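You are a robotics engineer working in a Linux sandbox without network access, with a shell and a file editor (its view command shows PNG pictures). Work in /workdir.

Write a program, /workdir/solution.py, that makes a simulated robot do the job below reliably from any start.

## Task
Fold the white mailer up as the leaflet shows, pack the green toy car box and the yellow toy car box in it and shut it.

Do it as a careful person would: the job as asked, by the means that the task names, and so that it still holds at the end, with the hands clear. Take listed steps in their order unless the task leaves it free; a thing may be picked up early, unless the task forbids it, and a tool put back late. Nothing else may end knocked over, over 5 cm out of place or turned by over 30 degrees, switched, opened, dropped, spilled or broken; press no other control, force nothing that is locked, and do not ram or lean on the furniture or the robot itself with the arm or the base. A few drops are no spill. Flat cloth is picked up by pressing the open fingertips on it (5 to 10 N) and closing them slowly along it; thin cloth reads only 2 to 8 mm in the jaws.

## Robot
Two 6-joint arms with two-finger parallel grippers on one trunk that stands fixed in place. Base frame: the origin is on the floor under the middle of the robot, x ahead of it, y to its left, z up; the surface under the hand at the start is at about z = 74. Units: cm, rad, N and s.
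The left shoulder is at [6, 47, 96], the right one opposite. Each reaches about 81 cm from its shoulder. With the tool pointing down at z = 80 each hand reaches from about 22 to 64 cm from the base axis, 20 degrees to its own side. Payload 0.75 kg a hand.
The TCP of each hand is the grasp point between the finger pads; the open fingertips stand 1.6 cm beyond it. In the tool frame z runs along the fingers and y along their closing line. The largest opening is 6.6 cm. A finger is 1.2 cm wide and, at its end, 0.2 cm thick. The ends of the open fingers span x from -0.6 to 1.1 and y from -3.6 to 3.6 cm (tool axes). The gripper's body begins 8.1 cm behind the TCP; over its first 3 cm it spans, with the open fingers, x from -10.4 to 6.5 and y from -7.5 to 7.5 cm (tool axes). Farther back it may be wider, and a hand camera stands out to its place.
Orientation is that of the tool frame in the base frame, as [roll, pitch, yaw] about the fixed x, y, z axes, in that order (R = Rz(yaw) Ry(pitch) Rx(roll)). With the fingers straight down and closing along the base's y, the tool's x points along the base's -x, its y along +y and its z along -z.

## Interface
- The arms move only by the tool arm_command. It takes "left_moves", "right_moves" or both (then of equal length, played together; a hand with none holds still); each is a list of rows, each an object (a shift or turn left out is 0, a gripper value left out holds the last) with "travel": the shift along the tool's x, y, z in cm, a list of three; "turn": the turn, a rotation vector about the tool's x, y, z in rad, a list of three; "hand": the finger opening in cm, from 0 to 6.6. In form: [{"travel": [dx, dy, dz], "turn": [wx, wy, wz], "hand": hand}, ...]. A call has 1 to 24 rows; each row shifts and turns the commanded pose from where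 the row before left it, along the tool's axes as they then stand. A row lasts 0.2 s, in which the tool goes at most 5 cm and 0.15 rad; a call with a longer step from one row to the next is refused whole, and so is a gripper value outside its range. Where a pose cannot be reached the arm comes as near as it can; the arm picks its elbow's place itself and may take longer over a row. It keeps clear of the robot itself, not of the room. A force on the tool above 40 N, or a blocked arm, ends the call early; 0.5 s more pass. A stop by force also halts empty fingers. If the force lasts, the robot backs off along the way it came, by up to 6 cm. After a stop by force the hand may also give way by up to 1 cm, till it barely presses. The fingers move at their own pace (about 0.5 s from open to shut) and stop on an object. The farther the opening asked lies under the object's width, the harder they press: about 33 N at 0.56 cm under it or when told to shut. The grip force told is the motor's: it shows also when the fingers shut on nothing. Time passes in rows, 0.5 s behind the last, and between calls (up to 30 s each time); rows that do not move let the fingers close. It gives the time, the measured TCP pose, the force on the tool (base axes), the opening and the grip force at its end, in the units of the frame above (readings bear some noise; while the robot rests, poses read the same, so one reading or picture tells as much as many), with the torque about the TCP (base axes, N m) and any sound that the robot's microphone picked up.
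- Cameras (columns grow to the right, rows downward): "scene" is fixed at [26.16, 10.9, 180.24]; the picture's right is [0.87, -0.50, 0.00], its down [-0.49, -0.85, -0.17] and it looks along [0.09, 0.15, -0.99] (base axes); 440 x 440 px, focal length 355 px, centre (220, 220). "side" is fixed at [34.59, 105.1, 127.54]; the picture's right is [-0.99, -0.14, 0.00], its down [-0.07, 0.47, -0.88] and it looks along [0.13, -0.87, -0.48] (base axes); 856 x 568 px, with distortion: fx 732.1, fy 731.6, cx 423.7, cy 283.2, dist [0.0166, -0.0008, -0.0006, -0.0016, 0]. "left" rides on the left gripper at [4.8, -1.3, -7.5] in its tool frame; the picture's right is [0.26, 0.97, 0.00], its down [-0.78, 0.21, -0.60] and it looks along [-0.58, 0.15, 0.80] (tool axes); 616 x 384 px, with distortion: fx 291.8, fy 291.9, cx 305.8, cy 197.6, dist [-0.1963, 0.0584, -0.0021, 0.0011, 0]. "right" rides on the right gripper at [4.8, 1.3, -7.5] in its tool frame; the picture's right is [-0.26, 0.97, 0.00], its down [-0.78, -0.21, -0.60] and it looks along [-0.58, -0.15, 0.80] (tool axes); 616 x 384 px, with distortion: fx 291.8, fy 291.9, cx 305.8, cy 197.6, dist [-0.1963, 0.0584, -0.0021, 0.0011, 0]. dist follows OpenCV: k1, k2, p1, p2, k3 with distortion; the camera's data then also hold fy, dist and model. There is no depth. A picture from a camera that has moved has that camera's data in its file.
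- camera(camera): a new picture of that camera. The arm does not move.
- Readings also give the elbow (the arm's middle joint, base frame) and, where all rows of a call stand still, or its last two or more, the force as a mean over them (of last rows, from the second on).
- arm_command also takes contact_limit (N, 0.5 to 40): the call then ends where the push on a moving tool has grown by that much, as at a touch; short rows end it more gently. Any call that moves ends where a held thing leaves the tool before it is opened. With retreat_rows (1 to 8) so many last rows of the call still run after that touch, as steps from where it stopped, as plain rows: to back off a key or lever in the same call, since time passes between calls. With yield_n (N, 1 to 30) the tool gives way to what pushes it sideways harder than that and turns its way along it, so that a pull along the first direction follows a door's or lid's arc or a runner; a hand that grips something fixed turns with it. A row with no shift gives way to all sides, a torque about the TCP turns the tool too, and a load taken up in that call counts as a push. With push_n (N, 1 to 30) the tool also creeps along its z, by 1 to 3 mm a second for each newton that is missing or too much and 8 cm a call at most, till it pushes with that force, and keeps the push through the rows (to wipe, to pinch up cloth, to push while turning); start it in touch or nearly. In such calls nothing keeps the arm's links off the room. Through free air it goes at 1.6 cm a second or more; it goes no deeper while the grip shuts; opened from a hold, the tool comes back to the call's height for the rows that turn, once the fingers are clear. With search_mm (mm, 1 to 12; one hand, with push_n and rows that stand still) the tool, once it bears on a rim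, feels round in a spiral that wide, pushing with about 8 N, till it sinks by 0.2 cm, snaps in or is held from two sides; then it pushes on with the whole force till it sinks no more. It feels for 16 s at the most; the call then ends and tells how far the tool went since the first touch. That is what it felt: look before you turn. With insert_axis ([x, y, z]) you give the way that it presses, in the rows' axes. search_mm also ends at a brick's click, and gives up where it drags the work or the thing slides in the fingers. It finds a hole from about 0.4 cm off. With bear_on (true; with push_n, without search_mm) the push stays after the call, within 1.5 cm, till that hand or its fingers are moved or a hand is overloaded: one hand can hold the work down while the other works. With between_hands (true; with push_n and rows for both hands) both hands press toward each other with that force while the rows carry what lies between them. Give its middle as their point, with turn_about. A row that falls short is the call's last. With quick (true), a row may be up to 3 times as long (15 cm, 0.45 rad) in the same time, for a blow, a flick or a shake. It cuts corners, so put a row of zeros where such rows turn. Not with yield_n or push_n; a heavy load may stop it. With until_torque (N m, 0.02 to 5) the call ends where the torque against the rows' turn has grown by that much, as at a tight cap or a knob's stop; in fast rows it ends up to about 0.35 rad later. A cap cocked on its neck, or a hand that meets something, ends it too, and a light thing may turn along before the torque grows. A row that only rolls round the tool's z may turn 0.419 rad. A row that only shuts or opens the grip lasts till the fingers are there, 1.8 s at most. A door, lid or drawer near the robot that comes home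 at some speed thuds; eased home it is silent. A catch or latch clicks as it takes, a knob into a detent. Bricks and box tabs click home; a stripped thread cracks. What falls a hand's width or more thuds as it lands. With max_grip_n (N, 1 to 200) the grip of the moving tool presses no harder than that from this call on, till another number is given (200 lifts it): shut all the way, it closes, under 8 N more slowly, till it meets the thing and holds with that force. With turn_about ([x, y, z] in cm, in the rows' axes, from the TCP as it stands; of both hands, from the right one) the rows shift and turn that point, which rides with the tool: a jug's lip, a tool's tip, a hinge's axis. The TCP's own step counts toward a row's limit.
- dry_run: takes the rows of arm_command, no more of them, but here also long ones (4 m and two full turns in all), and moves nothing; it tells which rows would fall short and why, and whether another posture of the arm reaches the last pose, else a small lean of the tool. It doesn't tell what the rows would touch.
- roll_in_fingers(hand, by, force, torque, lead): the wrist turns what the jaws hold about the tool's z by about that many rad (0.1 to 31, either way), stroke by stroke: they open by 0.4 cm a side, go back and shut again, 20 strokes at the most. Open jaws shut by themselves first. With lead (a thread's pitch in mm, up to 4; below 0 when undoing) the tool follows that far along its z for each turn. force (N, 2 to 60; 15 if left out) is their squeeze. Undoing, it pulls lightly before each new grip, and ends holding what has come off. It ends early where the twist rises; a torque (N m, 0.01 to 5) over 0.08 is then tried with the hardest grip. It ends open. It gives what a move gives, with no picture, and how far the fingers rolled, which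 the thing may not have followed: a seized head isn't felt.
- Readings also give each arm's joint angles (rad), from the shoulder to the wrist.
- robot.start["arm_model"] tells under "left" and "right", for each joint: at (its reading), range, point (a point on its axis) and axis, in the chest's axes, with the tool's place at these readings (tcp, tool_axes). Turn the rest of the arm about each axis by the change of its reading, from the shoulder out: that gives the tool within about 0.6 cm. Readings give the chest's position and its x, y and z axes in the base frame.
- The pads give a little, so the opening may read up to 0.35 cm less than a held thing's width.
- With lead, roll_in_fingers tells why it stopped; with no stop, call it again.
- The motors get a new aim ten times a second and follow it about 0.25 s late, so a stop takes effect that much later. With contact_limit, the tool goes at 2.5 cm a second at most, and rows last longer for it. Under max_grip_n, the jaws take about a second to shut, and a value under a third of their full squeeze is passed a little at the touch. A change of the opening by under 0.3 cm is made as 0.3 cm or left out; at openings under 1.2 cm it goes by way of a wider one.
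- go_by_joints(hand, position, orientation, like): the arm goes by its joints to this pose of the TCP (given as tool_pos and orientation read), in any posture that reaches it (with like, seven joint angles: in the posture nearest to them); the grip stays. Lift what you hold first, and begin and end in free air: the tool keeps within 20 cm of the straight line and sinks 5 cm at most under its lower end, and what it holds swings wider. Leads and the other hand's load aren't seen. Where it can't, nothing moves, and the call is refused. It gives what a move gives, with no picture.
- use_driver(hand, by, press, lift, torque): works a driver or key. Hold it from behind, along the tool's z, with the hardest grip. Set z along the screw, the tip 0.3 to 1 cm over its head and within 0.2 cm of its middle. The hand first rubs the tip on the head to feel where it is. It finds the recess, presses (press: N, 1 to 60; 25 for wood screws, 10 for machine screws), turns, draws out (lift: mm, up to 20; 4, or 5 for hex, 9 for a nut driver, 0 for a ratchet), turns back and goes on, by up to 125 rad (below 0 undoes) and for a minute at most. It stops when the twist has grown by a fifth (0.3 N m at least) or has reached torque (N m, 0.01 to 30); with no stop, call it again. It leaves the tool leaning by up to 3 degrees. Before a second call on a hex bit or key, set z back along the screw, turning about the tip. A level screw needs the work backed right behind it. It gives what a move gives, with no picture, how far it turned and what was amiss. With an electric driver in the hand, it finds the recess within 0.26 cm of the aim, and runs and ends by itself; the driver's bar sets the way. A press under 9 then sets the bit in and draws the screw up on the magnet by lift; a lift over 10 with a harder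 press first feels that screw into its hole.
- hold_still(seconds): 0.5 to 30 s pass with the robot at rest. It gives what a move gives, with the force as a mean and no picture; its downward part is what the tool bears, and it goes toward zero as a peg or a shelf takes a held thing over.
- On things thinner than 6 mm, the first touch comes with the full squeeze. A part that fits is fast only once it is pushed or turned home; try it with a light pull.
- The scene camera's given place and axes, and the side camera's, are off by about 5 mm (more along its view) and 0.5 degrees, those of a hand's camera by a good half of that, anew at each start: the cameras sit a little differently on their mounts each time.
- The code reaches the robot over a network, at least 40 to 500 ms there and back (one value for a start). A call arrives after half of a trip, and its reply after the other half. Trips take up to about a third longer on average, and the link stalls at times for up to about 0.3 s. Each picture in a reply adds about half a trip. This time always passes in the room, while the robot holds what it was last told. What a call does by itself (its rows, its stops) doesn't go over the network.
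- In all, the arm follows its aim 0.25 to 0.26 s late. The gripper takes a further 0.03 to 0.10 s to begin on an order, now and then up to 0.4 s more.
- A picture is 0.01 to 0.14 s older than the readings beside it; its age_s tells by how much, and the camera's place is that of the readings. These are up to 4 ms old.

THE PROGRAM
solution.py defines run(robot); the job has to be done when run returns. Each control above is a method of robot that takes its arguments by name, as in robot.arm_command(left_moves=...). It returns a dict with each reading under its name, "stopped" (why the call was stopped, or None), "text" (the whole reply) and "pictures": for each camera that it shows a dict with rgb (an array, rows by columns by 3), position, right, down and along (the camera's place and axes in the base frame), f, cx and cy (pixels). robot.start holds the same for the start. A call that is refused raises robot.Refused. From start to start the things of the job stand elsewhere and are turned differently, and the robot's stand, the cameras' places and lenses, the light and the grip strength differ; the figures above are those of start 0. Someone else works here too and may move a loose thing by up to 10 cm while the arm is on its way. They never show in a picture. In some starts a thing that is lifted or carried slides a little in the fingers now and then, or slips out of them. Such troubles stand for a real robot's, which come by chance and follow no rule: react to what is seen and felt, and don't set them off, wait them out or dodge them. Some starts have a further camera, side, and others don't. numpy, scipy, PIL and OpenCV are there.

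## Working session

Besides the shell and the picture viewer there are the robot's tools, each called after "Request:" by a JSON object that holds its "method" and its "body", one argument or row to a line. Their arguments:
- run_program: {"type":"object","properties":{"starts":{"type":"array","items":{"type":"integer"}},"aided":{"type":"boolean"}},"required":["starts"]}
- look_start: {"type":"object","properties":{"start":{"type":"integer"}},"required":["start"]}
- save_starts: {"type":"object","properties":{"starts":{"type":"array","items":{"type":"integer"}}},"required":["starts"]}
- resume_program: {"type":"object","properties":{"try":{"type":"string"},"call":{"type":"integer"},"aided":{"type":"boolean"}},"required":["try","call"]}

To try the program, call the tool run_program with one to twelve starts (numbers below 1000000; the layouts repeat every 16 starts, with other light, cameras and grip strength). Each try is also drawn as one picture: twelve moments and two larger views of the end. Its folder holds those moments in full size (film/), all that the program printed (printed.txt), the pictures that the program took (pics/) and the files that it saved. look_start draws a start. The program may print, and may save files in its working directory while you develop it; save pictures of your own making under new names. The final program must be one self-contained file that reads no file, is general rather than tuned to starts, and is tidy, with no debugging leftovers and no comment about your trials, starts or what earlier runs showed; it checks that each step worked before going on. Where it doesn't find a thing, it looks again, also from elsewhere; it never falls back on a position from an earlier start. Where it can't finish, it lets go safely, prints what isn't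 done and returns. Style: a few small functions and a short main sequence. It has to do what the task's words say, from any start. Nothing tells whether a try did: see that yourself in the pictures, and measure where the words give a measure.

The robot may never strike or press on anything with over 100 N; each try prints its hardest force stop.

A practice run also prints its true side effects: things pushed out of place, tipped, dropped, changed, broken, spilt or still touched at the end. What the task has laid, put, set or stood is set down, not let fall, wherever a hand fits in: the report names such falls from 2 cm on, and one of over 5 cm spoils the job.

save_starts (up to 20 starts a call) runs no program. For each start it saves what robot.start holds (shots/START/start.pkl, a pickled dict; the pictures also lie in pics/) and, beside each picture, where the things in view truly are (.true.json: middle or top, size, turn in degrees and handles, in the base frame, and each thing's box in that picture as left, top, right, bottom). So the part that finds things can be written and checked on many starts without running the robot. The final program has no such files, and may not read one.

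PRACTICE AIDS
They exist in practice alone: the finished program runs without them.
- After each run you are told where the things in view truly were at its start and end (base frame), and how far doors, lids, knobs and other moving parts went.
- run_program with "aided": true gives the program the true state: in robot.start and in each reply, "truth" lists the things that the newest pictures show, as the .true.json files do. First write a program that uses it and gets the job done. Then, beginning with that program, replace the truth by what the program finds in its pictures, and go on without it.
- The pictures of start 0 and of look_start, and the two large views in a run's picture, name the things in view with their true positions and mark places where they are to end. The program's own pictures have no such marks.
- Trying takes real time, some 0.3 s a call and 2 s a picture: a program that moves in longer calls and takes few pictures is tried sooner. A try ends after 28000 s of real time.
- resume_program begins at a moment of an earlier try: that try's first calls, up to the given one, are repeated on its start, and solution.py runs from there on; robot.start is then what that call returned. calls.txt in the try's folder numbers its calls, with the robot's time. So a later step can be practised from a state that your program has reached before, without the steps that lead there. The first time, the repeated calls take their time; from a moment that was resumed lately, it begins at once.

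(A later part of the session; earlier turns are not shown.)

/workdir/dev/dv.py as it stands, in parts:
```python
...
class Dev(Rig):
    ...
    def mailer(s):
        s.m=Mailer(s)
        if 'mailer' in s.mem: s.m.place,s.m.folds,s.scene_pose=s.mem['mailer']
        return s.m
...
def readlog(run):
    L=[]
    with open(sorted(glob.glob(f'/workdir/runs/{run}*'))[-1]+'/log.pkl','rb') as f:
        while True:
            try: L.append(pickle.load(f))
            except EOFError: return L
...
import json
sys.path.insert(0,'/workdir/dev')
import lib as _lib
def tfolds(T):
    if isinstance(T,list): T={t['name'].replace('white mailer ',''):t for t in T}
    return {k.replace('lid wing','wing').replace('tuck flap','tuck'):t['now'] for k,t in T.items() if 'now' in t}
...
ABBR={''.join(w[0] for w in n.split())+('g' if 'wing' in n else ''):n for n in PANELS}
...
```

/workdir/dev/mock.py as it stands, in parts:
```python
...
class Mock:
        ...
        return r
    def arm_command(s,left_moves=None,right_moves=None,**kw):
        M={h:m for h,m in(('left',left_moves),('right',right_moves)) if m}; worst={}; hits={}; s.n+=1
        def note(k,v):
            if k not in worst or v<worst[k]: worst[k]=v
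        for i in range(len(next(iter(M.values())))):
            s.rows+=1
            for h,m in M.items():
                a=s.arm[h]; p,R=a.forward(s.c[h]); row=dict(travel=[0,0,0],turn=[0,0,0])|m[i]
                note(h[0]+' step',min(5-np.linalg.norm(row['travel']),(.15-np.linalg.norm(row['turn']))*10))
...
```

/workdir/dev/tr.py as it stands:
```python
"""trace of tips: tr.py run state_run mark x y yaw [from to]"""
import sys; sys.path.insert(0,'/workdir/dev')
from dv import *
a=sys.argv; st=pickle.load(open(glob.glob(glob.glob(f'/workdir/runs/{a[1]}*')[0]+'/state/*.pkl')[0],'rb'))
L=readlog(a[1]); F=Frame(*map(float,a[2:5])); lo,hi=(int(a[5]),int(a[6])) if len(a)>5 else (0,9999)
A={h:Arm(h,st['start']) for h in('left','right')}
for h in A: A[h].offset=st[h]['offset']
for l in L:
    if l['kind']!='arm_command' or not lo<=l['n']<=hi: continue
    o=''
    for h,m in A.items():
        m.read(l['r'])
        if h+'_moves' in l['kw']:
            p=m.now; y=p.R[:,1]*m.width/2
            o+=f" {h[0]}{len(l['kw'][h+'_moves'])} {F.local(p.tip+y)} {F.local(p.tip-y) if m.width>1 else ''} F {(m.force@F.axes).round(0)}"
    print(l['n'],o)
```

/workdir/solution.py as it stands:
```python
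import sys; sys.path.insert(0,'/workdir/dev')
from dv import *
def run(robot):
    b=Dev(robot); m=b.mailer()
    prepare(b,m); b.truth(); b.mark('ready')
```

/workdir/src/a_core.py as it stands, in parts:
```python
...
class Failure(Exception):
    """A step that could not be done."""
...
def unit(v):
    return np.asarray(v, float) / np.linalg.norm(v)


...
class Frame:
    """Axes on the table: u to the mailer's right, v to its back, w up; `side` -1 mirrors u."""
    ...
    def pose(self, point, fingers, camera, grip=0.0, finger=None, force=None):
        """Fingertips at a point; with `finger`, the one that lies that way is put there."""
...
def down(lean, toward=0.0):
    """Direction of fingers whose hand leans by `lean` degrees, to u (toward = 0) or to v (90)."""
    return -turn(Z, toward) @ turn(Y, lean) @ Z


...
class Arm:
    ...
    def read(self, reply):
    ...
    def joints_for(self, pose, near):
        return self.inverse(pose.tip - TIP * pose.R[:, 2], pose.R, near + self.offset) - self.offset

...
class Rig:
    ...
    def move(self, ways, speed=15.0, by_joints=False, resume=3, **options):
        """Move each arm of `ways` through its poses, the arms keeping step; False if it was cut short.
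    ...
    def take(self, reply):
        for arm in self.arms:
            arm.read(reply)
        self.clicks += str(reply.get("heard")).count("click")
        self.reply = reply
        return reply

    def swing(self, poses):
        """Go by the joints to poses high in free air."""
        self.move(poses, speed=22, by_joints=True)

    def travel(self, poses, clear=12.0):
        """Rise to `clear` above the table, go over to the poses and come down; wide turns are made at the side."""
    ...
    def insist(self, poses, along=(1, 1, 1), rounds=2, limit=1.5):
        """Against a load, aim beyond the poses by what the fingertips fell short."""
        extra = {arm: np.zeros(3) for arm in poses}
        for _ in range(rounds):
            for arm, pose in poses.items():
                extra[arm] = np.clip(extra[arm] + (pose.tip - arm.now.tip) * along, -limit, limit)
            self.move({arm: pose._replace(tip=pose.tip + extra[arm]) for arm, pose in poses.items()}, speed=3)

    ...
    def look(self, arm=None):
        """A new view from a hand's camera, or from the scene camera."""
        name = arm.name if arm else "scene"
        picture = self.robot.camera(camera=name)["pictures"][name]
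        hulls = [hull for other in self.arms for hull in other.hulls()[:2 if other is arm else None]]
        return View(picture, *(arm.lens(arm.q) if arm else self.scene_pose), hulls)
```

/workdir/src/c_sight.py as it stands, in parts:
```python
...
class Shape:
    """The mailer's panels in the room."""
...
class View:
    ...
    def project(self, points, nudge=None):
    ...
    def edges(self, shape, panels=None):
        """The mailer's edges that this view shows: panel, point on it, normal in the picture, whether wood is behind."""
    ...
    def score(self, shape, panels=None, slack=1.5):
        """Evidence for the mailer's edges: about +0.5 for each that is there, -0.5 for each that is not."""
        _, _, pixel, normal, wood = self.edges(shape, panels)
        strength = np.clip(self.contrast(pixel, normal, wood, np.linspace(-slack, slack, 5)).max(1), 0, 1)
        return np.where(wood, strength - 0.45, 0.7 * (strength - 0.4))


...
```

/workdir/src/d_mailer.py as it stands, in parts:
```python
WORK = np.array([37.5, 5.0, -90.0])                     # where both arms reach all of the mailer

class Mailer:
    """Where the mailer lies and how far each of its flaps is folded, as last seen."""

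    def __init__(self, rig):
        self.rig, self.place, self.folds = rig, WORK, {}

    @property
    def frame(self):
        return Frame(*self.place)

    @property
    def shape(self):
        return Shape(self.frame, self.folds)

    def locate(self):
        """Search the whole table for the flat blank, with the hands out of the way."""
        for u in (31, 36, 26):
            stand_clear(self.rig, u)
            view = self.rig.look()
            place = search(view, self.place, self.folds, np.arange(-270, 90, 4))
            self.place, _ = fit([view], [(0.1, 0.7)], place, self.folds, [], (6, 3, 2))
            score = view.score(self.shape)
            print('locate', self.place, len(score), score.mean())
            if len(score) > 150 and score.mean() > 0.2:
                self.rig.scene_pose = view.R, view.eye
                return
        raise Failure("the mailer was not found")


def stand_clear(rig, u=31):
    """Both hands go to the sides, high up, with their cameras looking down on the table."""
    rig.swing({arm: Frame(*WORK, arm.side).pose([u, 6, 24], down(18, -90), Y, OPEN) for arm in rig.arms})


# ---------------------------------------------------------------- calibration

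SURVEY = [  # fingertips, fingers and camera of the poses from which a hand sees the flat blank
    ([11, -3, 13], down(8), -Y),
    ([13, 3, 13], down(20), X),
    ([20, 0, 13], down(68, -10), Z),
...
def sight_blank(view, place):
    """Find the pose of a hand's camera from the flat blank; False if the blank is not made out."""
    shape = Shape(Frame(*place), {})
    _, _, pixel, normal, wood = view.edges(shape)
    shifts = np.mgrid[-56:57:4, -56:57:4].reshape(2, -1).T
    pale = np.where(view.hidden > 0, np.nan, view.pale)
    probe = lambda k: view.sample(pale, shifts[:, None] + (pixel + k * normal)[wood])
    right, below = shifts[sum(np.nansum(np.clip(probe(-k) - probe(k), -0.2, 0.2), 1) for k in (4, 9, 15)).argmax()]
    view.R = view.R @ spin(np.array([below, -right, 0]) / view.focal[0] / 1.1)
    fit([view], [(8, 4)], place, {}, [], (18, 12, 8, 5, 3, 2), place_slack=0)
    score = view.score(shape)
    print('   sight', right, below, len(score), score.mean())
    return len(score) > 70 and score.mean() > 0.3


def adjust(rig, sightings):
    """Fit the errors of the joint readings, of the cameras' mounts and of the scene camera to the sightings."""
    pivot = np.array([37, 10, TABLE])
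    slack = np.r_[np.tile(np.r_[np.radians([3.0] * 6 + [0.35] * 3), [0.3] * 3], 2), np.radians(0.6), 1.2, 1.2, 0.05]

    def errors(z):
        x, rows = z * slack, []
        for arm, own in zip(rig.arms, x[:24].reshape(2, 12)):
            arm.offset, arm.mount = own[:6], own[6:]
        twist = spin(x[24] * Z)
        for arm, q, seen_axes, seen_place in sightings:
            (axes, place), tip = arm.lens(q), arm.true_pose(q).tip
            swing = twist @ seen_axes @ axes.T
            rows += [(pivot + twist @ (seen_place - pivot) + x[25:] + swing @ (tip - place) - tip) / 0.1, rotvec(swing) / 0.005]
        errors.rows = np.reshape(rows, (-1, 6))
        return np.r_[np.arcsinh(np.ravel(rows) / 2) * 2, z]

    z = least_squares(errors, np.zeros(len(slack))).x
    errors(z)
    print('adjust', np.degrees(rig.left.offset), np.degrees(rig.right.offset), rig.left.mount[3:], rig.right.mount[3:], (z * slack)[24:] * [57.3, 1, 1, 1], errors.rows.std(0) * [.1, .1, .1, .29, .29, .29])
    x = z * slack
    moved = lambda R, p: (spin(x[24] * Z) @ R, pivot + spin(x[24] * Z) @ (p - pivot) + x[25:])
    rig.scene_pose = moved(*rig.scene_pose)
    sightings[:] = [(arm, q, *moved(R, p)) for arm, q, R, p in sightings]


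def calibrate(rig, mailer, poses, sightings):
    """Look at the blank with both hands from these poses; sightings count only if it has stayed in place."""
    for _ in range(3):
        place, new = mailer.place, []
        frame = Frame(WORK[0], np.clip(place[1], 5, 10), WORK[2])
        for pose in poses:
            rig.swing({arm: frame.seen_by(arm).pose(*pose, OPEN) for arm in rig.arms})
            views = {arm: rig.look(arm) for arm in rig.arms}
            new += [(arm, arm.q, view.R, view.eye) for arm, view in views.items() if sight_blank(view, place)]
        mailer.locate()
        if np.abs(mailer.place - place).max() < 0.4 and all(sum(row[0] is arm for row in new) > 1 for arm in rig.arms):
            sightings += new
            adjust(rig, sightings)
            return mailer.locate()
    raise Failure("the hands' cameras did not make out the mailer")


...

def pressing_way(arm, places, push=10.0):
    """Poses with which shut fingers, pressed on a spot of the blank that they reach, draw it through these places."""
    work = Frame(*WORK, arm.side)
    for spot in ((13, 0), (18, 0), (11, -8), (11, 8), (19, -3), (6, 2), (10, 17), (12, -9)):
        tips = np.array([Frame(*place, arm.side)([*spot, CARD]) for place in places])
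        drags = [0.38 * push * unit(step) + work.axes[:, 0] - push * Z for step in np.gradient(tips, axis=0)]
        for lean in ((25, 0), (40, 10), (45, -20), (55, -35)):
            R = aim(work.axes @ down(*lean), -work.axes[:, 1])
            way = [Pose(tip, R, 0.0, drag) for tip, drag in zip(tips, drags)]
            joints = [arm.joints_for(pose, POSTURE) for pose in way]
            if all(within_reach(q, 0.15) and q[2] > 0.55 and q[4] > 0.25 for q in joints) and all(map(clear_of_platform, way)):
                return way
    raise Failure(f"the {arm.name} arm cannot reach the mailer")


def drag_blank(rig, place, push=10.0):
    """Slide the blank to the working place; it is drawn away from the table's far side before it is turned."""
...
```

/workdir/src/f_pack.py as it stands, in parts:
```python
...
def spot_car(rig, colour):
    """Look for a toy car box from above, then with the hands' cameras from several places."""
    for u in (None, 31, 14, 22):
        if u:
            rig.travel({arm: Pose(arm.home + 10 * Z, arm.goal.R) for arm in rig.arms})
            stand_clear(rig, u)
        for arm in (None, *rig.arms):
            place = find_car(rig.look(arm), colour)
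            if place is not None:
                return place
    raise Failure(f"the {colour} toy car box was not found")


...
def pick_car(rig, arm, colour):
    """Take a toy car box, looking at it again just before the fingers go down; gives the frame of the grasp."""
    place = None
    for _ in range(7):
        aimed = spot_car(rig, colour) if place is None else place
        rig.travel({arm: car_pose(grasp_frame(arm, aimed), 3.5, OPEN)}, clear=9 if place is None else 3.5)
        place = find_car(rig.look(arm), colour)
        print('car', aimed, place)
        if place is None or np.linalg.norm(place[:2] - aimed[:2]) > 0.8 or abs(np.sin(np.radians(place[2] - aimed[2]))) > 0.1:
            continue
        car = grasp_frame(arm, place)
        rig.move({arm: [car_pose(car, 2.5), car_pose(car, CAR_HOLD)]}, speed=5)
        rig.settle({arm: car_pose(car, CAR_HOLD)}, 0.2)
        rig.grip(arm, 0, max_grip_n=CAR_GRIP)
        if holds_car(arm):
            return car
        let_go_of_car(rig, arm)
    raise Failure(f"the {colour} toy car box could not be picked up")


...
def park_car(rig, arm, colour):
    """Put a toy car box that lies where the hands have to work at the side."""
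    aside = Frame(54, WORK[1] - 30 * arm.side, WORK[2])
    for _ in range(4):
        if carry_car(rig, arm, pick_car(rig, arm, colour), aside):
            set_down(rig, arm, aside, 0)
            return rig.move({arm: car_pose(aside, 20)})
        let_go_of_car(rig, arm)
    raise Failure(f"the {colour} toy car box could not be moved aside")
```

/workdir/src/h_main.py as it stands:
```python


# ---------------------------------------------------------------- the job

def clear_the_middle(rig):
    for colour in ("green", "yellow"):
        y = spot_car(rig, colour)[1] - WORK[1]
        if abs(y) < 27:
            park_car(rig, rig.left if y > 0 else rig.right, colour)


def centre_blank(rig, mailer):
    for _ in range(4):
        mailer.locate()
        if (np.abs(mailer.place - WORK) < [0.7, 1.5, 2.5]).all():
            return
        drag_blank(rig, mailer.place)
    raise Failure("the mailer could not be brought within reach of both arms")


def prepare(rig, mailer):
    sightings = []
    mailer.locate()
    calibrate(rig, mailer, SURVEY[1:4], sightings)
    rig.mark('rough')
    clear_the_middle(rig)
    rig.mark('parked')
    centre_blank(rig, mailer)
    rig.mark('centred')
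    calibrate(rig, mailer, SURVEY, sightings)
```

```bash
cd /workdir && (python3 dev/mock.py 'range(6,16)' 2>&1 | tail -20) & cd /workdir && (python3 dev/mock.py 'range(16)' 1 2>&1 | tail -30); wait
```

```text
mock done 62 calls 823 rows
[3] 16 FAIL the right arm cannot reach [55. -6. 83.] [ 0.79  1.13  0.38 -0.24  1.49 -1.87] prepare:26>clear_the_middle:9>park_car:86>pick_car:45
mock done 65 calls 906 rows
```

Request:
{"method": "run_program", "body": {
  "starts": [14,0],
  "aided": true
}}

```text
start 14: the program ran to its end; ended at 234 s after 102 calls; force stops 0; side effects: none; picture: runs/042_start14/film.png
truly, at the start (base frame, cm): white mailer middle [32.3, 14.4, 74.1], turned -96.0 degrees; green toy car box middle [49.6, 42.4, 74.9], turned -28.0 degrees; white mailer inside top [32.7, 14.4, 74.3], turned -96.0 degrees; yellow toy car box middle [38.9, -11.4, 74.9], turned 20.0 degrees; white mailer right inner wall middle [30.2, -4.1, 74.1], turned to 0.0 degrees (shut 90.0, open 0.0); white mailer right wall top middle [30.6, -0.8, 74.1], turned to 0.0 degrees (shut 90.0, open 0.0); white mailer right back ear middle [39.3, 2.7, 74.1], turned to 0.0 degrees (shut 90.0, open 0.0); white mailer right outer wall middle [31.0, 2.6, 74.1], turned to -0.0 degrees (shut 90.0, open 0.0); white mailer right lid wing middle [47.8, 2.7, 74.1], turned to 0.0 degrees (shut 90.0, open 0.0); white mailer right front ear middle [22.8, 4.6, 74.1], turned to -0.0 degrees (shut 90.0, open 0.0); white mailer back wall middle [40.7, 13.5, 74.1], turned to -0.0 degrees (shut 90.0, open 0.0); white mailer lid middle [48.9, 12.6, 74.1], turned to -0.0 degrees (shut 90.0, open 0.0); white mailer front wall middle [23.9, 15.4, 74.1], turned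 to 0.0 degrees (shut 90.0, open 0.0); white mailer left inner wall middle [34.4, 32.9, 74.1], turned to 0.0 degrees (shut 90.0, open 0.0); white mailer left wall top middle [34.0, 29.6, 74.1], turned to 0.0 degrees (shut 90.0, open 0.0); white mailer left back ear middle [41.8, 24.3, 74.1], turned to 0.0 degrees (shut 90.0, open 0.0)
truly, at the end (base frame, cm): white mailer middle [37.5, 6.2, 74.2], turned -92.0 degrees; green toy car box middle [49.6, 42.4, 74.9], turned -28.0 degrees; white mailer inside top [37.9, 6.2, 74.3], turned -92.0 degrees; yellow toy car box middle [54.3, -24.9, 74.9], turned 0.0 degrees; press plunger middle [48.5, -40.7, 78.7], turned -90.0 degrees; white mailer left inner wall middle [38.0, 24.8, 74.2], turned to 0.0 degrees (shut 90.0, open 0.0); basket hoop middle [33.5, -38.5, 74.8], turned -90.0 degrees; white mailer right inner wall middle [36.9, -12.4, 74.2], turned to -0.0 degrees (shut 90.0, open 0.0); white mailer left wall top middle [37.9, 21.5, 74.2], turned to 0.4 degrees (shut 90.0, open 0.0); white mailer right wall top middle [37.0, -9.1, 74.2], turned to 0.4 degrees (shut 90.0, open 0.0); white mailer left outer wall middle [37.8, 18.1, 74.1], turned to 0.0 degrees (shut 90.0, open 0.0); white mailer left back ear middle [46.1, 16.8, 74.2], turned to 0.0 degrees (shut 90.0, open 0.0); oak stave middle [42.1, -51.9, 79.8], turned 0.0 degrees; oak stave middle [46.3, -51.9, 79.8], turned 0.0 degrees; white mailer right back ear middle [45.4, -4.9, 74.2], turned to 0.0 degrees (shut 90.0, open 0.0); white mailer right outer wall middle [37.1, -5.7, 74.2], turned to -0.0 degrees (shut 90.0, open 0.0)
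truly, parts that move: white mailer right inner wall turns from 90 (shut) to 0 (open) degrees: 0 at the start, 0 to 0 on the way, -0 at the end; white mailer right wall top turns from 90 (shut) to 0 (open) degrees: 0 at the start, 0 to 0.4 on the way, 0.4 at the end; white mailer right back ear turns from 90 (shut) to 0 (open) degrees: 0 at the start, 0 to 0 on the way, 0 at the end; white mailer right outer wall turns from 90 (shut) to 0 (open) degrees: -0 at the start, -0 to -0 on the way, -0 at the end; white mailer right lid wing turns from 90 (shut) to 0 (open) degrees: 0 at the start, 0 to 0 on the way, 0 at the end; white mailer right front ear turns from 90 (shut) to 0 (open) degrees: -0 at the start, -0 to -0 on the way, 0 at the end; white mailer back wall turns from 90 (shut) to 0 (open) degrees: -0 at the start, -0 to -0 on the way, -0 at the end; white mailer lid turns from 90 (shut) to 0 (open) degrees: -0 at the start, -0 to -0 on the way, 0 at the end
locate [ 32.8   14.29 -96.46] 362 0.5382672
   sight -4 -12 176 0.5382025
   sight -4 12 231 0.33301595
   sight 24 28 275 0.5369488
   sight 8 12 305 0.248785
   sight 0 16 240 0.53487116
   sight -4 -4 136 0.52208066
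locate [ 32.92  14.29 -96.46] 365 0.53862584
adjust [-1.77 -0.4  -0.04  4.61  1.08  0.56] [ 0.45  0.9  -1.54 -2.06  2.77 -2.48] [-0.16 -0.03  0.19] [-0.2  -0.05 -0.01] [-0.05 -0.57 -0.11  0.01] [0.02 0.03 0.05 0.16 0.11 0.11]
locate [ 32.48  14.17 -96.51] 365 0.53854686
MARK rough call 23
car [ 39.13 -11.34  21.45] [ 35.87 -16.52  21.22]
car [ 35.87 -16.52  21.22] [ 35.79 -16.47  21.5 ]
MARK parked call 46
locate [ 32.6   14.16 -96.51] 365 0.5388628
locate [ 37.72   6.02 -91.8 ] 365 0.52929455
MARK centred call 63
   sight 0 -4 139 0.51048046
   sight -4 -4 138 0.5113008
   sight -4 0 204 0.52098775
   sight 4 0 203 0.26896247
   sight 4 0 301 0.5110909
   sight -4 0 292 0.21757878
   sight 4 0 147 0.5270874
   sight 0 0 146 0.5202229
   sight 0 4 169 0.5305629
   sight 0 0 163 0.38954684
   sight 0 4 201 0.5219536
   sight 4 4 199 0.42204434
   sight 0 -4 210 0.45719904
   sight 0 -4 199 0.2942514
   sight -4 0 206 0.5207489
   sight 4 0 195 0.20310348
locate [ 37.78   6.03 -91.8 ] 365 0.52971524
adjust [-1.88 -0.65  0.53  4.89  0.9   0.1 ] [ 0.52  0.4  -0.89 -1.92  2.7  -2.68] [-0.2   0.04  0.24] [-0.27 -0.1   0.25] [ 0.03 -0.48  0.01  0.03] [0.19 0.06 0.12 0.22 0.27 0.13]
locate [ 37.36   6.04 -91.77] 365 0.5301863
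101  T [37.5, 6.2, 74.2] -92.0  
MARK ready call 102

start 0: the program crashed; ended at 274 s after 113 calls; force stops 0; side effects: none; picture: runs/042_start0/film.png
truly, at the start (base frame, cm): white mailer middle [40.4, 23.9, 74.1], turned -54.0 degrees; green toy car box middle [39.7, 47.3, 74.9], turned 12.0 degrees; white mailer inside top [40.7, 24.2, 74.3], turned -54.0 degrees; yellow toy car box middle [40.3, -9.4, 74.9], turned 19.0 degrees; white mailer right front ear middle [40.1, 10.3, 74.1], turned to -0.0 degrees (shut 90.0, open 0.0); white mailer left inner wall middle [29.3, 38.9, 74.1], turned to 0.0 degrees (shut 90.0, open 0.0); white mailer left wall top middle [31.3, 36.2, 74.1], turned to 0.0 degrees (shut 90.0, open 0.0); white mailer front wall middle [33.6, 18.9, 74.1], turned to 0.0 degrees (shut 90.0, open 0.0); white mailer left back ear middle [40.6, 37.6, 74.1], turned to 0.0 degrees (shut 90.0, open 0.0); white mailer left outer wall middle [33.3, 33.5, 74.1], turned to -0.0 degrees (shut 90.0, open 0.0); white mailer left lid wing middle [48.0, 41.9, 74.1], turned to 0.0 degrees (shut 90.0, open 0.0); white mailer right outer wall middle [47.4, 14.4, 74.1], turned to -0.0 degrees (shut 90.0, open 0.0); white mailer right wall top middle [49.4, 11.6, 74.1], turned to 0.0 degrees (shut 90.0, open 0.0); white mailer right inner wall middle [51.4, 9.0, 74.1], turned to 0.0 degrees (shut 90.0, open 0.0); white mailer left front ear middle [27.2, 27.8, 74.1], turned to -0.0 degrees (shut 90.0, open 0.0); white mailer back wall middle [47.2, 29.0, 74.1], turned to -0.0 degrees (shut 90.0, open 0.0)
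truly, at the end (base frame, cm): white mailer middle [37.8, 4.2, 74.2], turned -90.0 degrees; green toy car box middle [39.7, 47.3, 74.9], turned 12.0 degrees; white mailer inside top [38.2, 4.2, 74.3], turned -90.0 degrees; yellow toy car box middle [53.8, -25.4, 74.9], turned 0.0 degrees; white mailer left wall top middle [37.9, 19.5, 74.2], turned to 0.4 degrees (shut 90.0, open 0.0); white mailer right outer wall middle [37.8, -7.7, 74.2], turned to -0.0 degrees (shut 90.0, open 0.0); white mailer left outer wall middle [37.9, 16.1, 74.2], turned to -0.0 degrees (shut 90.0, open 0.0); white mailer right wall top middle [37.8, -11.1, 74.2], turned to 0.2 degrees (shut 90.0, open 0.0); white mailer left inner wall middle [37.9, 22.8, 74.2], turned to 0.0 degrees (shut 90.0, open 0.0); white mailer right inner wall middle [37.7, -14.4, 74.2], turned to 0.1 degrees (shut 90.0, open 0.0); white mailer right front ear middle [29.5, -6.6, 74.2], turned to 0.0 degrees (shut 90.0, open 0.0); white mailer right back ear middle [46.1, -6.7, 74.2], turned to 0.0 degrees (shut 90.0, open 0.0); white mailer left back ear middle [46.2, 15.1, 74.2], turned to 0.0 degrees (shut 90.0, open 0.0); white mailer left front ear middle [29.5, 15.1, 74.2], turned to 0.0 degrees (shut 90.0, open 0.0); white mailer front wall middle [29.4, 4.3, 74.2], turned to 0.0 degrees (shut 90.0, open 0.0); white mailer back wall middle [46.3, 4.2, 74.2], turned to -0.0 degrees (shut 90.0, open 0.0)
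truly, parts that move: white mailer right front ear turns from 90 (shut) to 0 (open) degrees: -0 at the start, -0 to -0 on the way, 0 at the end; white mailer left inner wall turns from 90 (shut) to 0 (open) degrees: 0 at the start, 0 to 0 on the way, 0 at the end; white mailer left wall top turns from 90 (shut) to 0 (open) degrees: 0 at the start, 0 to 0.4 on the way, 0.4 at the end; white mailer front wall turns from 90 (shut) to 0 (open) degrees: 0 at the start, 0 to 0 on the way, 0 at the end; white mailer left back ear turns from 90 (shut) to 0 (open) degrees: 0 at the start, 0 to 0 on the way, 0 at the end; white mailer left outer wall turns from 90 (shut) to 0 (open) degrees: -0 at the start, -0 to -0 on the way, -0 at the end; white mailer left lid wing turns from 90 (shut) to 0 (open) degrees: 0 at the start, 0 to 0 on the way, 0 at the end; white mailer right outer wall turns from 90 (shut) to 0 (open) degrees: -0 at the start, -0 to -0 on the way, -0 at the end
locate [ 39.31  24.73 -53.58] 268 0.52174854
   sight 16 12 133 0.5495487
   sight -12 -4 209 0.16615309
   sight -4 4 133 0.5372133
   sight 4 4 237 0.38460857
   sight -16 -8 91 0.5416477
   sight 20 4 115 0.528375
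locate [ 39.35  24.77 -53.58] 270 0.5212686
adjust [-0.03  0.24 -0.35  0.03  1.99 -0.01] [ 0.28  1.02 -1.15  0.18  0.88 -1.22] [-0.17 -0.09  0.07] [-0.16 -0.19  0.23] [ 0.25  0.64 -0.82  0.  ] [0.06 0.05 0.07 0.19 0.23 0.27]
locate [ 39.98  24.01 -53.34] 279 0.519032
MARK rough call 23
car [40.16 -8.84 17.14] [40.52 -8.94 18.57]
MARK parked call 49
locate [ 40.02  24.06 -53.33] 274 0.51907325
locate [ 44.53  10.14 -51.2 ] 365 0.50453645
locate [ 39.11   4.76 -83.18] 365 0.51281404
locate [ 38.09   5.07 -87.18] 365 0.5139678
Traceback (most recent call last):
  File "solution.py", line 5, in run
    prepare(b,m); b.truth(); b.mark('ready')
    ~~~~~~~^^^^^
  File "/workdir/src/h_main.py", line 28, in prepare
    centre_blank(rig, mailer)
    ~~~~~~~~~~~~^^^^^^^^^^^^^
  File "/workdir/src/h_main.py", line 18, in centre_blank
    raise Failure("the mailer could not be brought within reach of both arms")
dv.Failure: the mailer could not be brought within reach of both arms
```

```bash
cd /workdir && sed -i 's/st=pickle.load(open(glob.glob(glob.glob(f.\/workdir\/runs\/{a\[1\]}\*.)\[0\]+.\/state\/\*.pkl.)\[0\],.rb.))/st=pickle.load(open(max(glob.glob(sorted(glob.glob(f"\/workdir\/runs\/{a[1]}*"))[-1]+"\/state\/*.pkl"),key=os.path.getmtime),"rb"))/' dev/tr.py && python3 dev/tr.py 042_start0 0 0 0 50 80; python3 dev/mont.py 042_start14 left 4 0.45 3:11
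```

```text
50  l12 [43.76 32.47 24.33] [43.77 39.07 24.3 ] F [-2.  0. -1.] r12 [ 43.58 -29.33  23.85] [ 43.62 -22.73  23.82] F [6. 3. 0.]
52  l1 [43.76 32.47 24.33] [43.77 39.07 24.3 ] F [-3.  1. -0.] r1 [ 43.49 -29.38  23.81] [ 43.53 -22.78  23.77] F [6. 3. 0.]
53  l17 [36.27 23.46 14.15] [36.25 30.06 14.11] F [ 1. -0.  2.] r17 [ 35.91 -20.27  13.88] [ 35.95 -13.67  13.86] F [ 1. -1.  2.]
54  l24 [35.17 27.6  13.11]  F [-4.  2.  0.] r24 [ 31.54 -14.76  12.55]  F [ 4.  3. -2.]
55  l15 [36.24 26.86 14.16]  F [-5.  1.  0.] r15 [ 35.97 -17.19  13.74]  F [ 4.  2. -3.]
56  l24 [34.47 31.34 10.44]  F [ 1. -1.  3.] r24 [45.42 -3.66 12.07]  F [-5. -4.  0.]
57  l20 [32.27 34.59  7.76]  F [ 2. -0. -0.] r20 [49.29  6.81  7.9 ]  F [-7. -6.  2.]
58  l3 [32.33 34.61  1.96]  F [1. 0. 2.] r3 [49.01  7.1   1.63]  F [-5. -6.  3.]
59  l4 [32.24 34.83  0.27]  F [-8.  4. 14.] r4 [48.75  6.97 -0.07]  F [-0. -3. 10.]
60  l24 [35.43 21.64  0.26]  F [-4.  5.  7.] r24 [ 36.65 -10.79  -0.13]  F [4. 7. 1.]
61  l4 [37.51 18.1   0.27]  F [-5.  6. 11.] r4 [ 34.46 -14.17  -0.1 ]  F [4. 6. 2.]
62  l1 [37.53 18.05  0.22]  F [-5.  6.  8.] r1 [ 34.45 -14.2   -0.12]  F [-3. -3. 10.]
63  l1 [37.55 18.    0.21]  F [-4.  6.  8.] r1 [ 34.47 -14.19  -0.13]  F [ -8. -10.  22.]
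64  l5 [37.92 17.67  6.84]  F [-0.  0. -4.] r5 [ 34.78 -14.06   5.53]  F [ 3.  3. -5.]
65  l24 [44.82 25.24 16.54] [38.48 26.46 15.27] F [ 0. -1. -4.] r24 [ 30.56 -13.46  14.83] [ 36.7  -11.3   15.95] F [-1.  0. -4.]
66  l20 [43.78 32.68 24.3 ] [43.74 39.26 24.28] F [ 0. -1. -3.] r20 [ 43.14 -28.91  24.12] [ 43.16 -22.31  24.14] F [ 0.  0. -3.]
68  l1 [43.79 32.77 24.3 ] [43.76 39.35 24.31] F [ 1. -0. -3.] r1 [ 43.16 -28.92  24.19] [ 43.18 -22.32  24.21] F [-1.  1. -5.]
69  l17 [36.08 23.7  14.36] [36.05 30.28 14.34] F [ 1. -0.  3.] r17 [ 35.72 -20.33  13.8 ] [ 35.77 -13.73  13.82] F [2. 0. 1.]
70  l24 [35.09 27.55 13.14]  F [-3.  1.  1.] r24 [ 31.27 -14.67  12.49]  F [ 4.  5. -3.]
71  l15 [36.25 26.69 14.48]  F [-2.  1.  2.] r15 [ 35.85 -16.94  13.87]  F [ 4.  3. -2.]
72  l24 [36.6  22.29 10.31]  F [-4.  3.  0.] r24 [48.62 -4.52 11.12]  F [-6. -4.  1.]
73  l11 [36.59 19.96  8.32]  F [-4.  2.  2.] r11 [52.8  -0.01  8.05]  F [-6. -5.  1.]
74  l3 [35.84 20.45  1.71]  F [ 0. -0.  2.] r3 [52.72 -0.06  1.77]  F [-6. -5.  4.]
75  l1 [36.45 20.27  1.76]  F [-4.  1.  2.]
76  l4 [36.5  20.51  0.21]  F [-5.  4. 13.] r4 [52.43 -0.17 -0.05]  F [-9. -8. 14.]
77  l24 [36.91 18.26  0.22]  F [-9.  3. 12.] r24 [38.27 -8.2   0.15]  F [6. 3. 4.]
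78  l1 [37.81 18.12  0.21]  F [-10.   3.  10.] r1 [37.81 -8.4   0.13]  F [5. 2. 5.]
79  l1 [37.92 18.11  0.25]  F [ 3. -4.  1.] r1 [37.75 -8.39  0.11]  F [ 2. -4. 10.]
80  l1 [37.89 18.27  0.26]  F [ 4. -2.  2.] r1 [37.77 -8.22  0.09]  F [ -3. -10.  16.]
/workdir/runs/042_start14 8 (346, 1108, 3)
```

View /workdir/view/a.png

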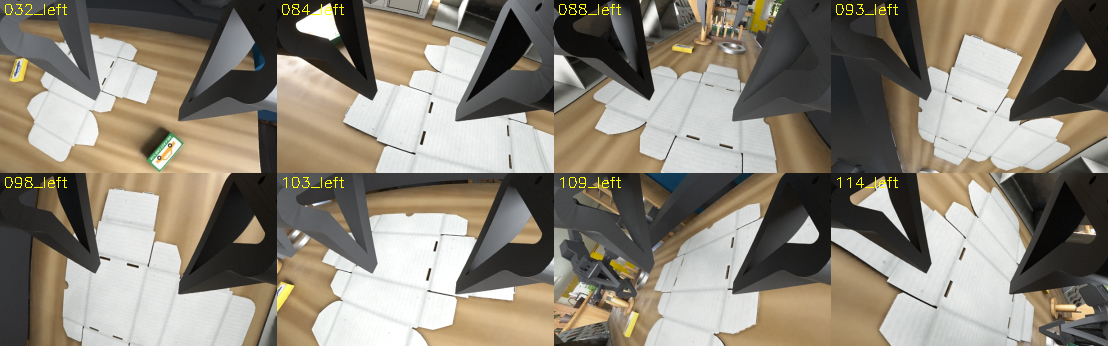

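```bash
cd /workdir && cat > /tmp/s1.py <<'E'
import sys,time; sys.path.insert(0,'/workdir/dev')
from dv import *
st=pickle.load(open('runs/042_start14/state/centred.pkl','rb'))
class RB: pass
rb=RB(); rb.start=st['start']; rig=Rig(rb); place=st['mem']['mailer'][0]
for a in rig.arms: a.offset=st[a.name]['offset']; a.mount=st[a.name]['mount']
out=[]
for l in readlog('042_start14'):
    if l['kind']=='arm_command': rig.take(l['r'])
    if l['kind']=='camera' and l['n']>63 and l['kw']['camera']=='right':
        a=rig.right; rb.camera=lambda camera:l['r']; v=rig.look(a); sight_blank(v,place)
        sh=Shape(Frame(*place),{}); _,_,px,nm,wood=v.edges(sh); sc=v.score(sh)
        im=np.clip(v.rgb,0,255).astype('u1')[...,::-1].copy(); im[v.hidden>0]//=2
        for p,s in zip(px,sc): cv2.circle(im,tuple(int(x) for x in p),3,(0,255,0) if s>0 else (0,0,255),-1)
        out.append(cv2.resize(im,None,fx=.5,fy=.5,interpolation=cv2.INTER_AREA))
cv2.imwrite('view/a.png',np.vstack([np.hstack(out[i:i+4]) for i in(0,4)]))
E
python3 /tmp/s1.py >/dev/null
```

```text
(no output)
```

View /workdir/view/a.png

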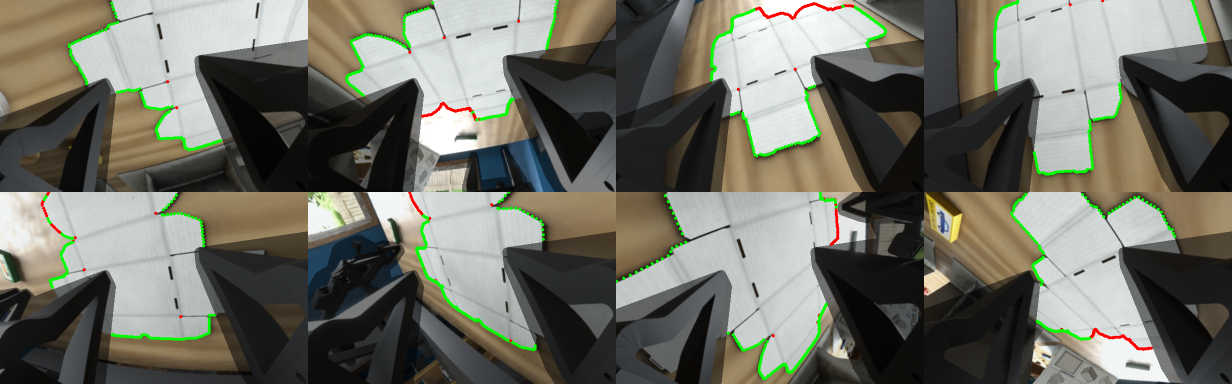

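```bash
cd /workdir && python3 - <<'E'
p='src/d_mailer.py'; s=open(p).read()
s=s.replace("return len(score) > 70 and score.mean() > 0.3","return (score > 0).sum() > 70 and score.mean() > 0.12")
s=s.replace('''    print('   sight', right, below, len(score), score.mean())\n''','')
a=s.index("def pressing_way")
s=s[:a]+'''def drag_blank(rig, place, push=18.0):
    """Slide the blank toward the working place with shut fingers pressed on it: one hand fetches it, two turn it."""
    if abs(place[1] - WORK[1]) > 6 or place[0] > 39:
        spots, goal = {rig.left if place[1] > WORK[1] - 4 else rig.right: 0}, [36, WORK[1], place[2]]
    else:
        spots, goal = dict.fromkeys(rig.arms, 12.5), WORK
    ways = {}
    for arm, u in spots.items():
        work = Frame(*WORK, arm.side)
        tips = np.array([Frame(*stage, arm.side)([u, 0, CARD]) for stage in np.linspace(place, goal, 8)])
        R = aim(work.axes @ down(25), -work.axes[:, 1])
        ways[arm] = [Pose(tip, R, 0.0, push * (0.38 * unit(step) - Z)) for tip, step in zip(tips, np.gradient(tips, axis=0))]
    rig.travel({arm: Pose(way[0].tip + 1.5 * Z, way[0].R, 0.0) for arm, way in ways.items()}, clear=8)
    rig.move({arm: way[0]._replace(force=-push * Z) for arm, way in ways.items()}, speed=2)
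    rig.move(ways, speed=6)
    rig.insist({arm: way[-1] for arm, way in ways.items()}, along=(1, 1, 0))
    rig.move({arm: [Pose(arm.now.tip + rise * Z, arm.now.R) for rise in (0, 6)] for arm in ways})
'''
a=s.index("def stand_clear"); b=s.index("# ---------------------------------------------------------------- calibration")
s=s[:a]+'''def stand_clear(rig, u=31, cameras=(Y, -Y)):
    """Both hands go to the sides, high up, with the least turn of the wrist."""
    def aside(arm):
        poses = [Frame(*WORK, arm.side).pose([u, 6, 24], down(18, -90), camera, OPEN) for camera in cameras]
        return min(poses, key=lambda pose: np.abs(arm.joints_for(pose, POSTURE) - arm.aimed).max())

    rig.swing({arm: aside(arm) for arm in rig.arms})


'''+s[b:]
open(p,'w').write(s)
p='src/f_pack.py'; s=open(p).read()
s=s.replace("            stand_clear(rig, u)\n","            stand_clear(rig, u, [Y])\n")
open(p,'w').write(s)
p='src/h_main.py'; s=open(p).read()
s=s.replace("for _ in range(4):\n        mailer.locate()","for _ in range(7):\n        mailer.locate()")
open(p,'w').write(s)
E
cat > /tmp/s2.py <<'E'
import sys,time; sys.path.insert(0,'/workdir/dev')
from dv import *
import dv
st=pickle.load(open('runs/042_start14/state/centred.pkl','rb'))
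class RB: pass
rb=RB(); rb.start=st['start']; rig=Rig(rb); place=st['mem']['mailer'][0]
for a in rig.arms: a.offset=st[a.name]['offset']; a.mount=st[a.name]['mount']
S=[]
for l in readlog('042_start14'):
    if l['kind']=='arm_command': rig.take(l['r'])
    if l['kind']=='camera' and l['kw']['camera']!='scene' and (l['n']>63 or l['n']<22):
        a=getattr(rig,l['kw']['camera']); rb.camera=lambda camera:l['r']; v=rig.look(a); t0=time.time()
        ok=sight_blank(v,np.array([37.5,6.15,-91.8]) if l['n']>63 else np.array([32.3,14.35,-96.4])); S.append((a,a.q,v.R,v.eye))
print(time.time()-t0)
src=open('src/d_mailer.py').read(); src=src[src.index('def adjust'):src.index('def calibrate')].replace("    x = z * slack\n    moved","    print(errors.rows*[.1,.1,.1,.29,.29,.29])\n    x = z * slack\n    moved"); exec(src,dv.__dict__)
dv.adjust(rig,S)
E
python3 /tmp/s2.py
```

```text
0.26179027557373047
adjust [-1.69 -0.62  0.51  4.94  0.89  0.09] [ 0.43 -0.03 -0.36 -1.86  2.62 -2.6 ] [-0.2   0.01  0.22] [-0.34 -0.12  0.38] [-0.17 -0.42 -0.23  0.04] [0.09 0.06 0.1  0.22 0.28 0.14]
[[-0.15  0.02  0.11  0.16 -0.02  0.16]
 [-0.09  0.    0.1  -0.14 -0.08 -0.14]
 [-0.04 -0.03 -0.   -0.5   0.14  0.12]
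 [-0.06  0.01  0.08 -0.07  0.08 -0.02]
 [-0.08 -0.01  0.18  0.1  -0.15  0.02]
 [-0.02  0.04  0.18  0.01 -0.2   0.15]
 [ 0.01 -0.03 -0.26 -0.06 -0.5  -0.09]
 [ 0.03  0.13 -0.15 -0.01 -0.26 -0.04]
 [-0.04 -0.02 -0.03  0.01 -0.11 -0.06]
 [-0.05 -0.08 -0.06 -0.09 -0.19 -0.2 ]
 [ 0.18 -0.03  0.   -0.29  0.46  0.13]
 [ 0.1   0.05 -0.14  0.29  0.08 -0.06]
 [-0.11  0.1   0.01 -0.49 -0.55 -0.11]
 [-0.16 -0.1  -0.05  0.36 -0.3   0.23]
 [-0.02 -0.08  0.02  0.06 -0.1  -0.16]
 [-0.01 -0.    0.01  0.01  0.11  0.29]
 [ 0.09  0.07 -0.06 -0.09  0.3  -0.18]
 [ 0.04 -0.04 -0.05  0.07  0.3   0.11]
 [ 0.11  0.11 -0.01 -0.01  0.13 -0.05]
 [ 0.06 -0.04 -0.06  0.09  0.1   0.1 ]
 [ 0.07 -0.01 -0.11 -0.02 -0.35 -0.14]
 [ 0.18 -0.02  0.05  0.37  0.57 -0.08]]
```

```bash
cd /workdir && python3 - <<'E'
p='src/d_mailer.py'; s=open(p).read()
s=s.replace('''        raise Failure("the mailer was not found")
''','''        raise Failure("the mailer was not found")

    def measure(self, views, scans):
        """Fit the place and the folds to views, the scene's first; `scans` gives the angles to try for some flaps."""
        slacks = [(0, 0)] + [(0.4, 0.15)] * (len(views) - 1)
        evidence = lambda folds: sum(view.score(Shape(self.frame, folds)).sum() for view in views)
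        free = [name for name in LOOSE if name in self.folds or name in scans]
        self.place, _ = fit(views[:1], slacks[:1], self.place, self.folds, [], (7, 4, 2))
        for name, angles in scans.items():
            self.folds = max(({**self.folds, name: angle} for angle in angles), key=evidence)
        self.place, self.folds = fit(views, slacks, self.place, self.folds, free, (4, 3, 2))
        return views[0].score(self.shape)
''')
s=s.replace('''

class Mailer:''','''LOOSE = [name for name in NAMES[1:] if "top" not in name and "inner" not in name]


class Mailer:''')
open(p,'w').write(s)
E
cat > /tmp/m1.py <<'E'
import sys,time; sys.path.insert(0,'/workdir/dev')
from dv import *
st=pickle.load(open('runs/042_start14/state/ready.pkl','rb'))
class RB: pass
rb=RB(); rb.start=st['start']; rig=Rig(rb); rig.scene_pose=st['mem']['mailer'][2]
for a in rig.arms: a.offset=st[a.name]['offset']; a.mount=st[a.name]['mount']
rs=np.random.RandomState(0); out=[]
ab={v:k for k,v in ABBR.items()}
for run in('024','027','030','031','034','037','038','040','041'):
  for l in readlog(run):
    if l['kind']!='camera': rig.take(l['r']); continue
    if l['kw']['camera']!='scene': continue
    rb.camera=lambda camera:l['r']; v=rig.look(); T={t['name'].replace('white mailer ',''):t for t in l['r']['truth']}
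    if 'white mailer' not in T: continue
    tp=np.array([*T['white mailer']['centre'][:2],T['white mailer']['yaw']]); tf={k:a for k,a in tfolds(T).items() if abs(a)>3}
    m=Mailer(rig); m.place=tp+rs.uniform(-1,1,3)*[1.2,1.2,3]; m.folds={k:a+rs.randn()*6*(k in LOOSE and 'outer' not in k) for k,a in tf.items()}
    t0=time.time(); sc=m.measure([v],{})
    print(run,l['n'],(m.place-tp).round(1),len(sc),sc.mean().round(2),' '.join(f"{ab[k]}{a:.0f}{m.folds[k]-a:+.0f}" for k,a in tf.items() if k in LOOSE),round(time.time()-t0,1))
    im=cv2.resize(np.array(l['r']['pictures']['scene']['rgb'])[...,::-1].copy(),None,fx=2.5,fy=2.5,interpolation=cv2.INTER_CUBIC)
    for p,s in zip(v.edges(m.shape)[2],sc): cv2.circle(im,tuple(int(x*2.5+1) for x in p),1,(0,255,0) if s>0 else (0,0,255),-1)
    c=(v.project(Frame(*tp)([0,2,4]))*2.5).astype(int); out.append(im[c[1]-150:c[1]+150,c[0]-150:c[0]+150])
out=out[::max(1,len(out)//8)][:8]
cv2.imwrite('view/a.png',np.vstack([np.hstack(out[i:i+4]) for i in(0,4)]))
E
python3 /tmp/m1.py
```

```text
027 67 [-0.1 -0.2 -0.2] 286 0.42 fw85-9 rfe-35+8 lfe-35-4 0.2
027 110 [-0.1 -0.1 -0.6] 486 0.27 rbe-6-1 rfe-35+5 lfe-35+9 lbe-10-6 bw81+2 0.3
030 163 [-0.1 -0.2  0.3] 503 0.08 lfe97-2 lbe90+5 rfe97-8 rbe94+6 0.3
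031 192 [-0.3 -0.3 -0.4] 368 0.43 fw86-7 rfe97+4 bw81+1 rbe94-4 lfe97+1 lbe90-5 0.3
034 231 [ 0.5 -0.1 -3.4] 494 0.06 rfe97+4 rbe94-0 lfe90+12 low90-0 lbe90+8 0.3
034 277 [ 0.3 -0.3 -4.7] 519 0.06 low90-0 lfe90-6 rfe90-1 row90+1 rbe90+5 0.3
037 293 [-0.2 -0.6 -3.9] 641 0.09 low90-3 lfe90-4 lbe90+2 rfe90+2 row90+3 rbe90+4 0.3
038 341 [-0.4 -0.7 -1.7] 556 0.08 row90+6 rfe90-11 low90-7 rbe90-0 lbe90-1 0.3
038 373 [-0.2 -0.1  1.3] 629 0.07 lwg89+0 low90-0 lbe90+15 rbe90-6 row90+0 0.3
038 397 [ 0.4 -0.3 -3. ] 630 0.06 rwg93+11 row90+1 lwg89-6 rbe90+4 rfe90+1 lbe90+8 low90-2 0.4
040 407 [-0.1 -0.1  0.5] 724 0.2 rwg93+9 lwg92-9 row90+0 rfe90-1 low90-1 bw90-2 0.4
040 424 [-0.  -0.2  0. ] 437 0.14 bw91+12 rwg93+9 l14+12 t100+6 lwg92+13 low90-1 row90-1 rfe90+0 0.4
040 429 [-0.1 -0.  -0.2] 609 0.28 bw91+3 lwg92+7 rwg93-9 low90+0 row90-1 fw90-2 lfe90+8 0.4
040 439 [ 1.5  0.1 -2. ] 366 0.21 t122-3 bw91-3 l19+4 rwg93-4 lwg92+6 low90+2 row90-8 fw90-11 0.4
040 442 [ 1.7  0.2 -0.9] 143 0.04 t127+3 l51+10 bw91+13 rwg93-5 fw90-10 lwg92-3 low90+1 rfe90-6 0.3
040 445 [-0.5 -0.3  4.2] 207 0.03 t121+9 bw91-1 l68+12 fw90+11 rwg93+1 lwg92-8 rfe90-9 row90+1 0.3
040 448 [-0.4  0.   2.1] 176 -0.13 l80+2 bw91-3 t96+2 fw86-5 rwg93+5 lwg92-5 rfe90-7 row90-3 0.3
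040 451 [-0.7  0.1 -6.2] 102 -0.18 l81+1 bw91+0 t96+9 fw86-3 rwg93+2 lwg92-5 rfe90-1 row90+0 0.3
040 456 [0.  0.  0.5] 512 0.15 rwg93+1 row90-1 rfe90-1 low90+0 lwg92-0 bw91+1 lfe90+5 l76-3 0.3
```

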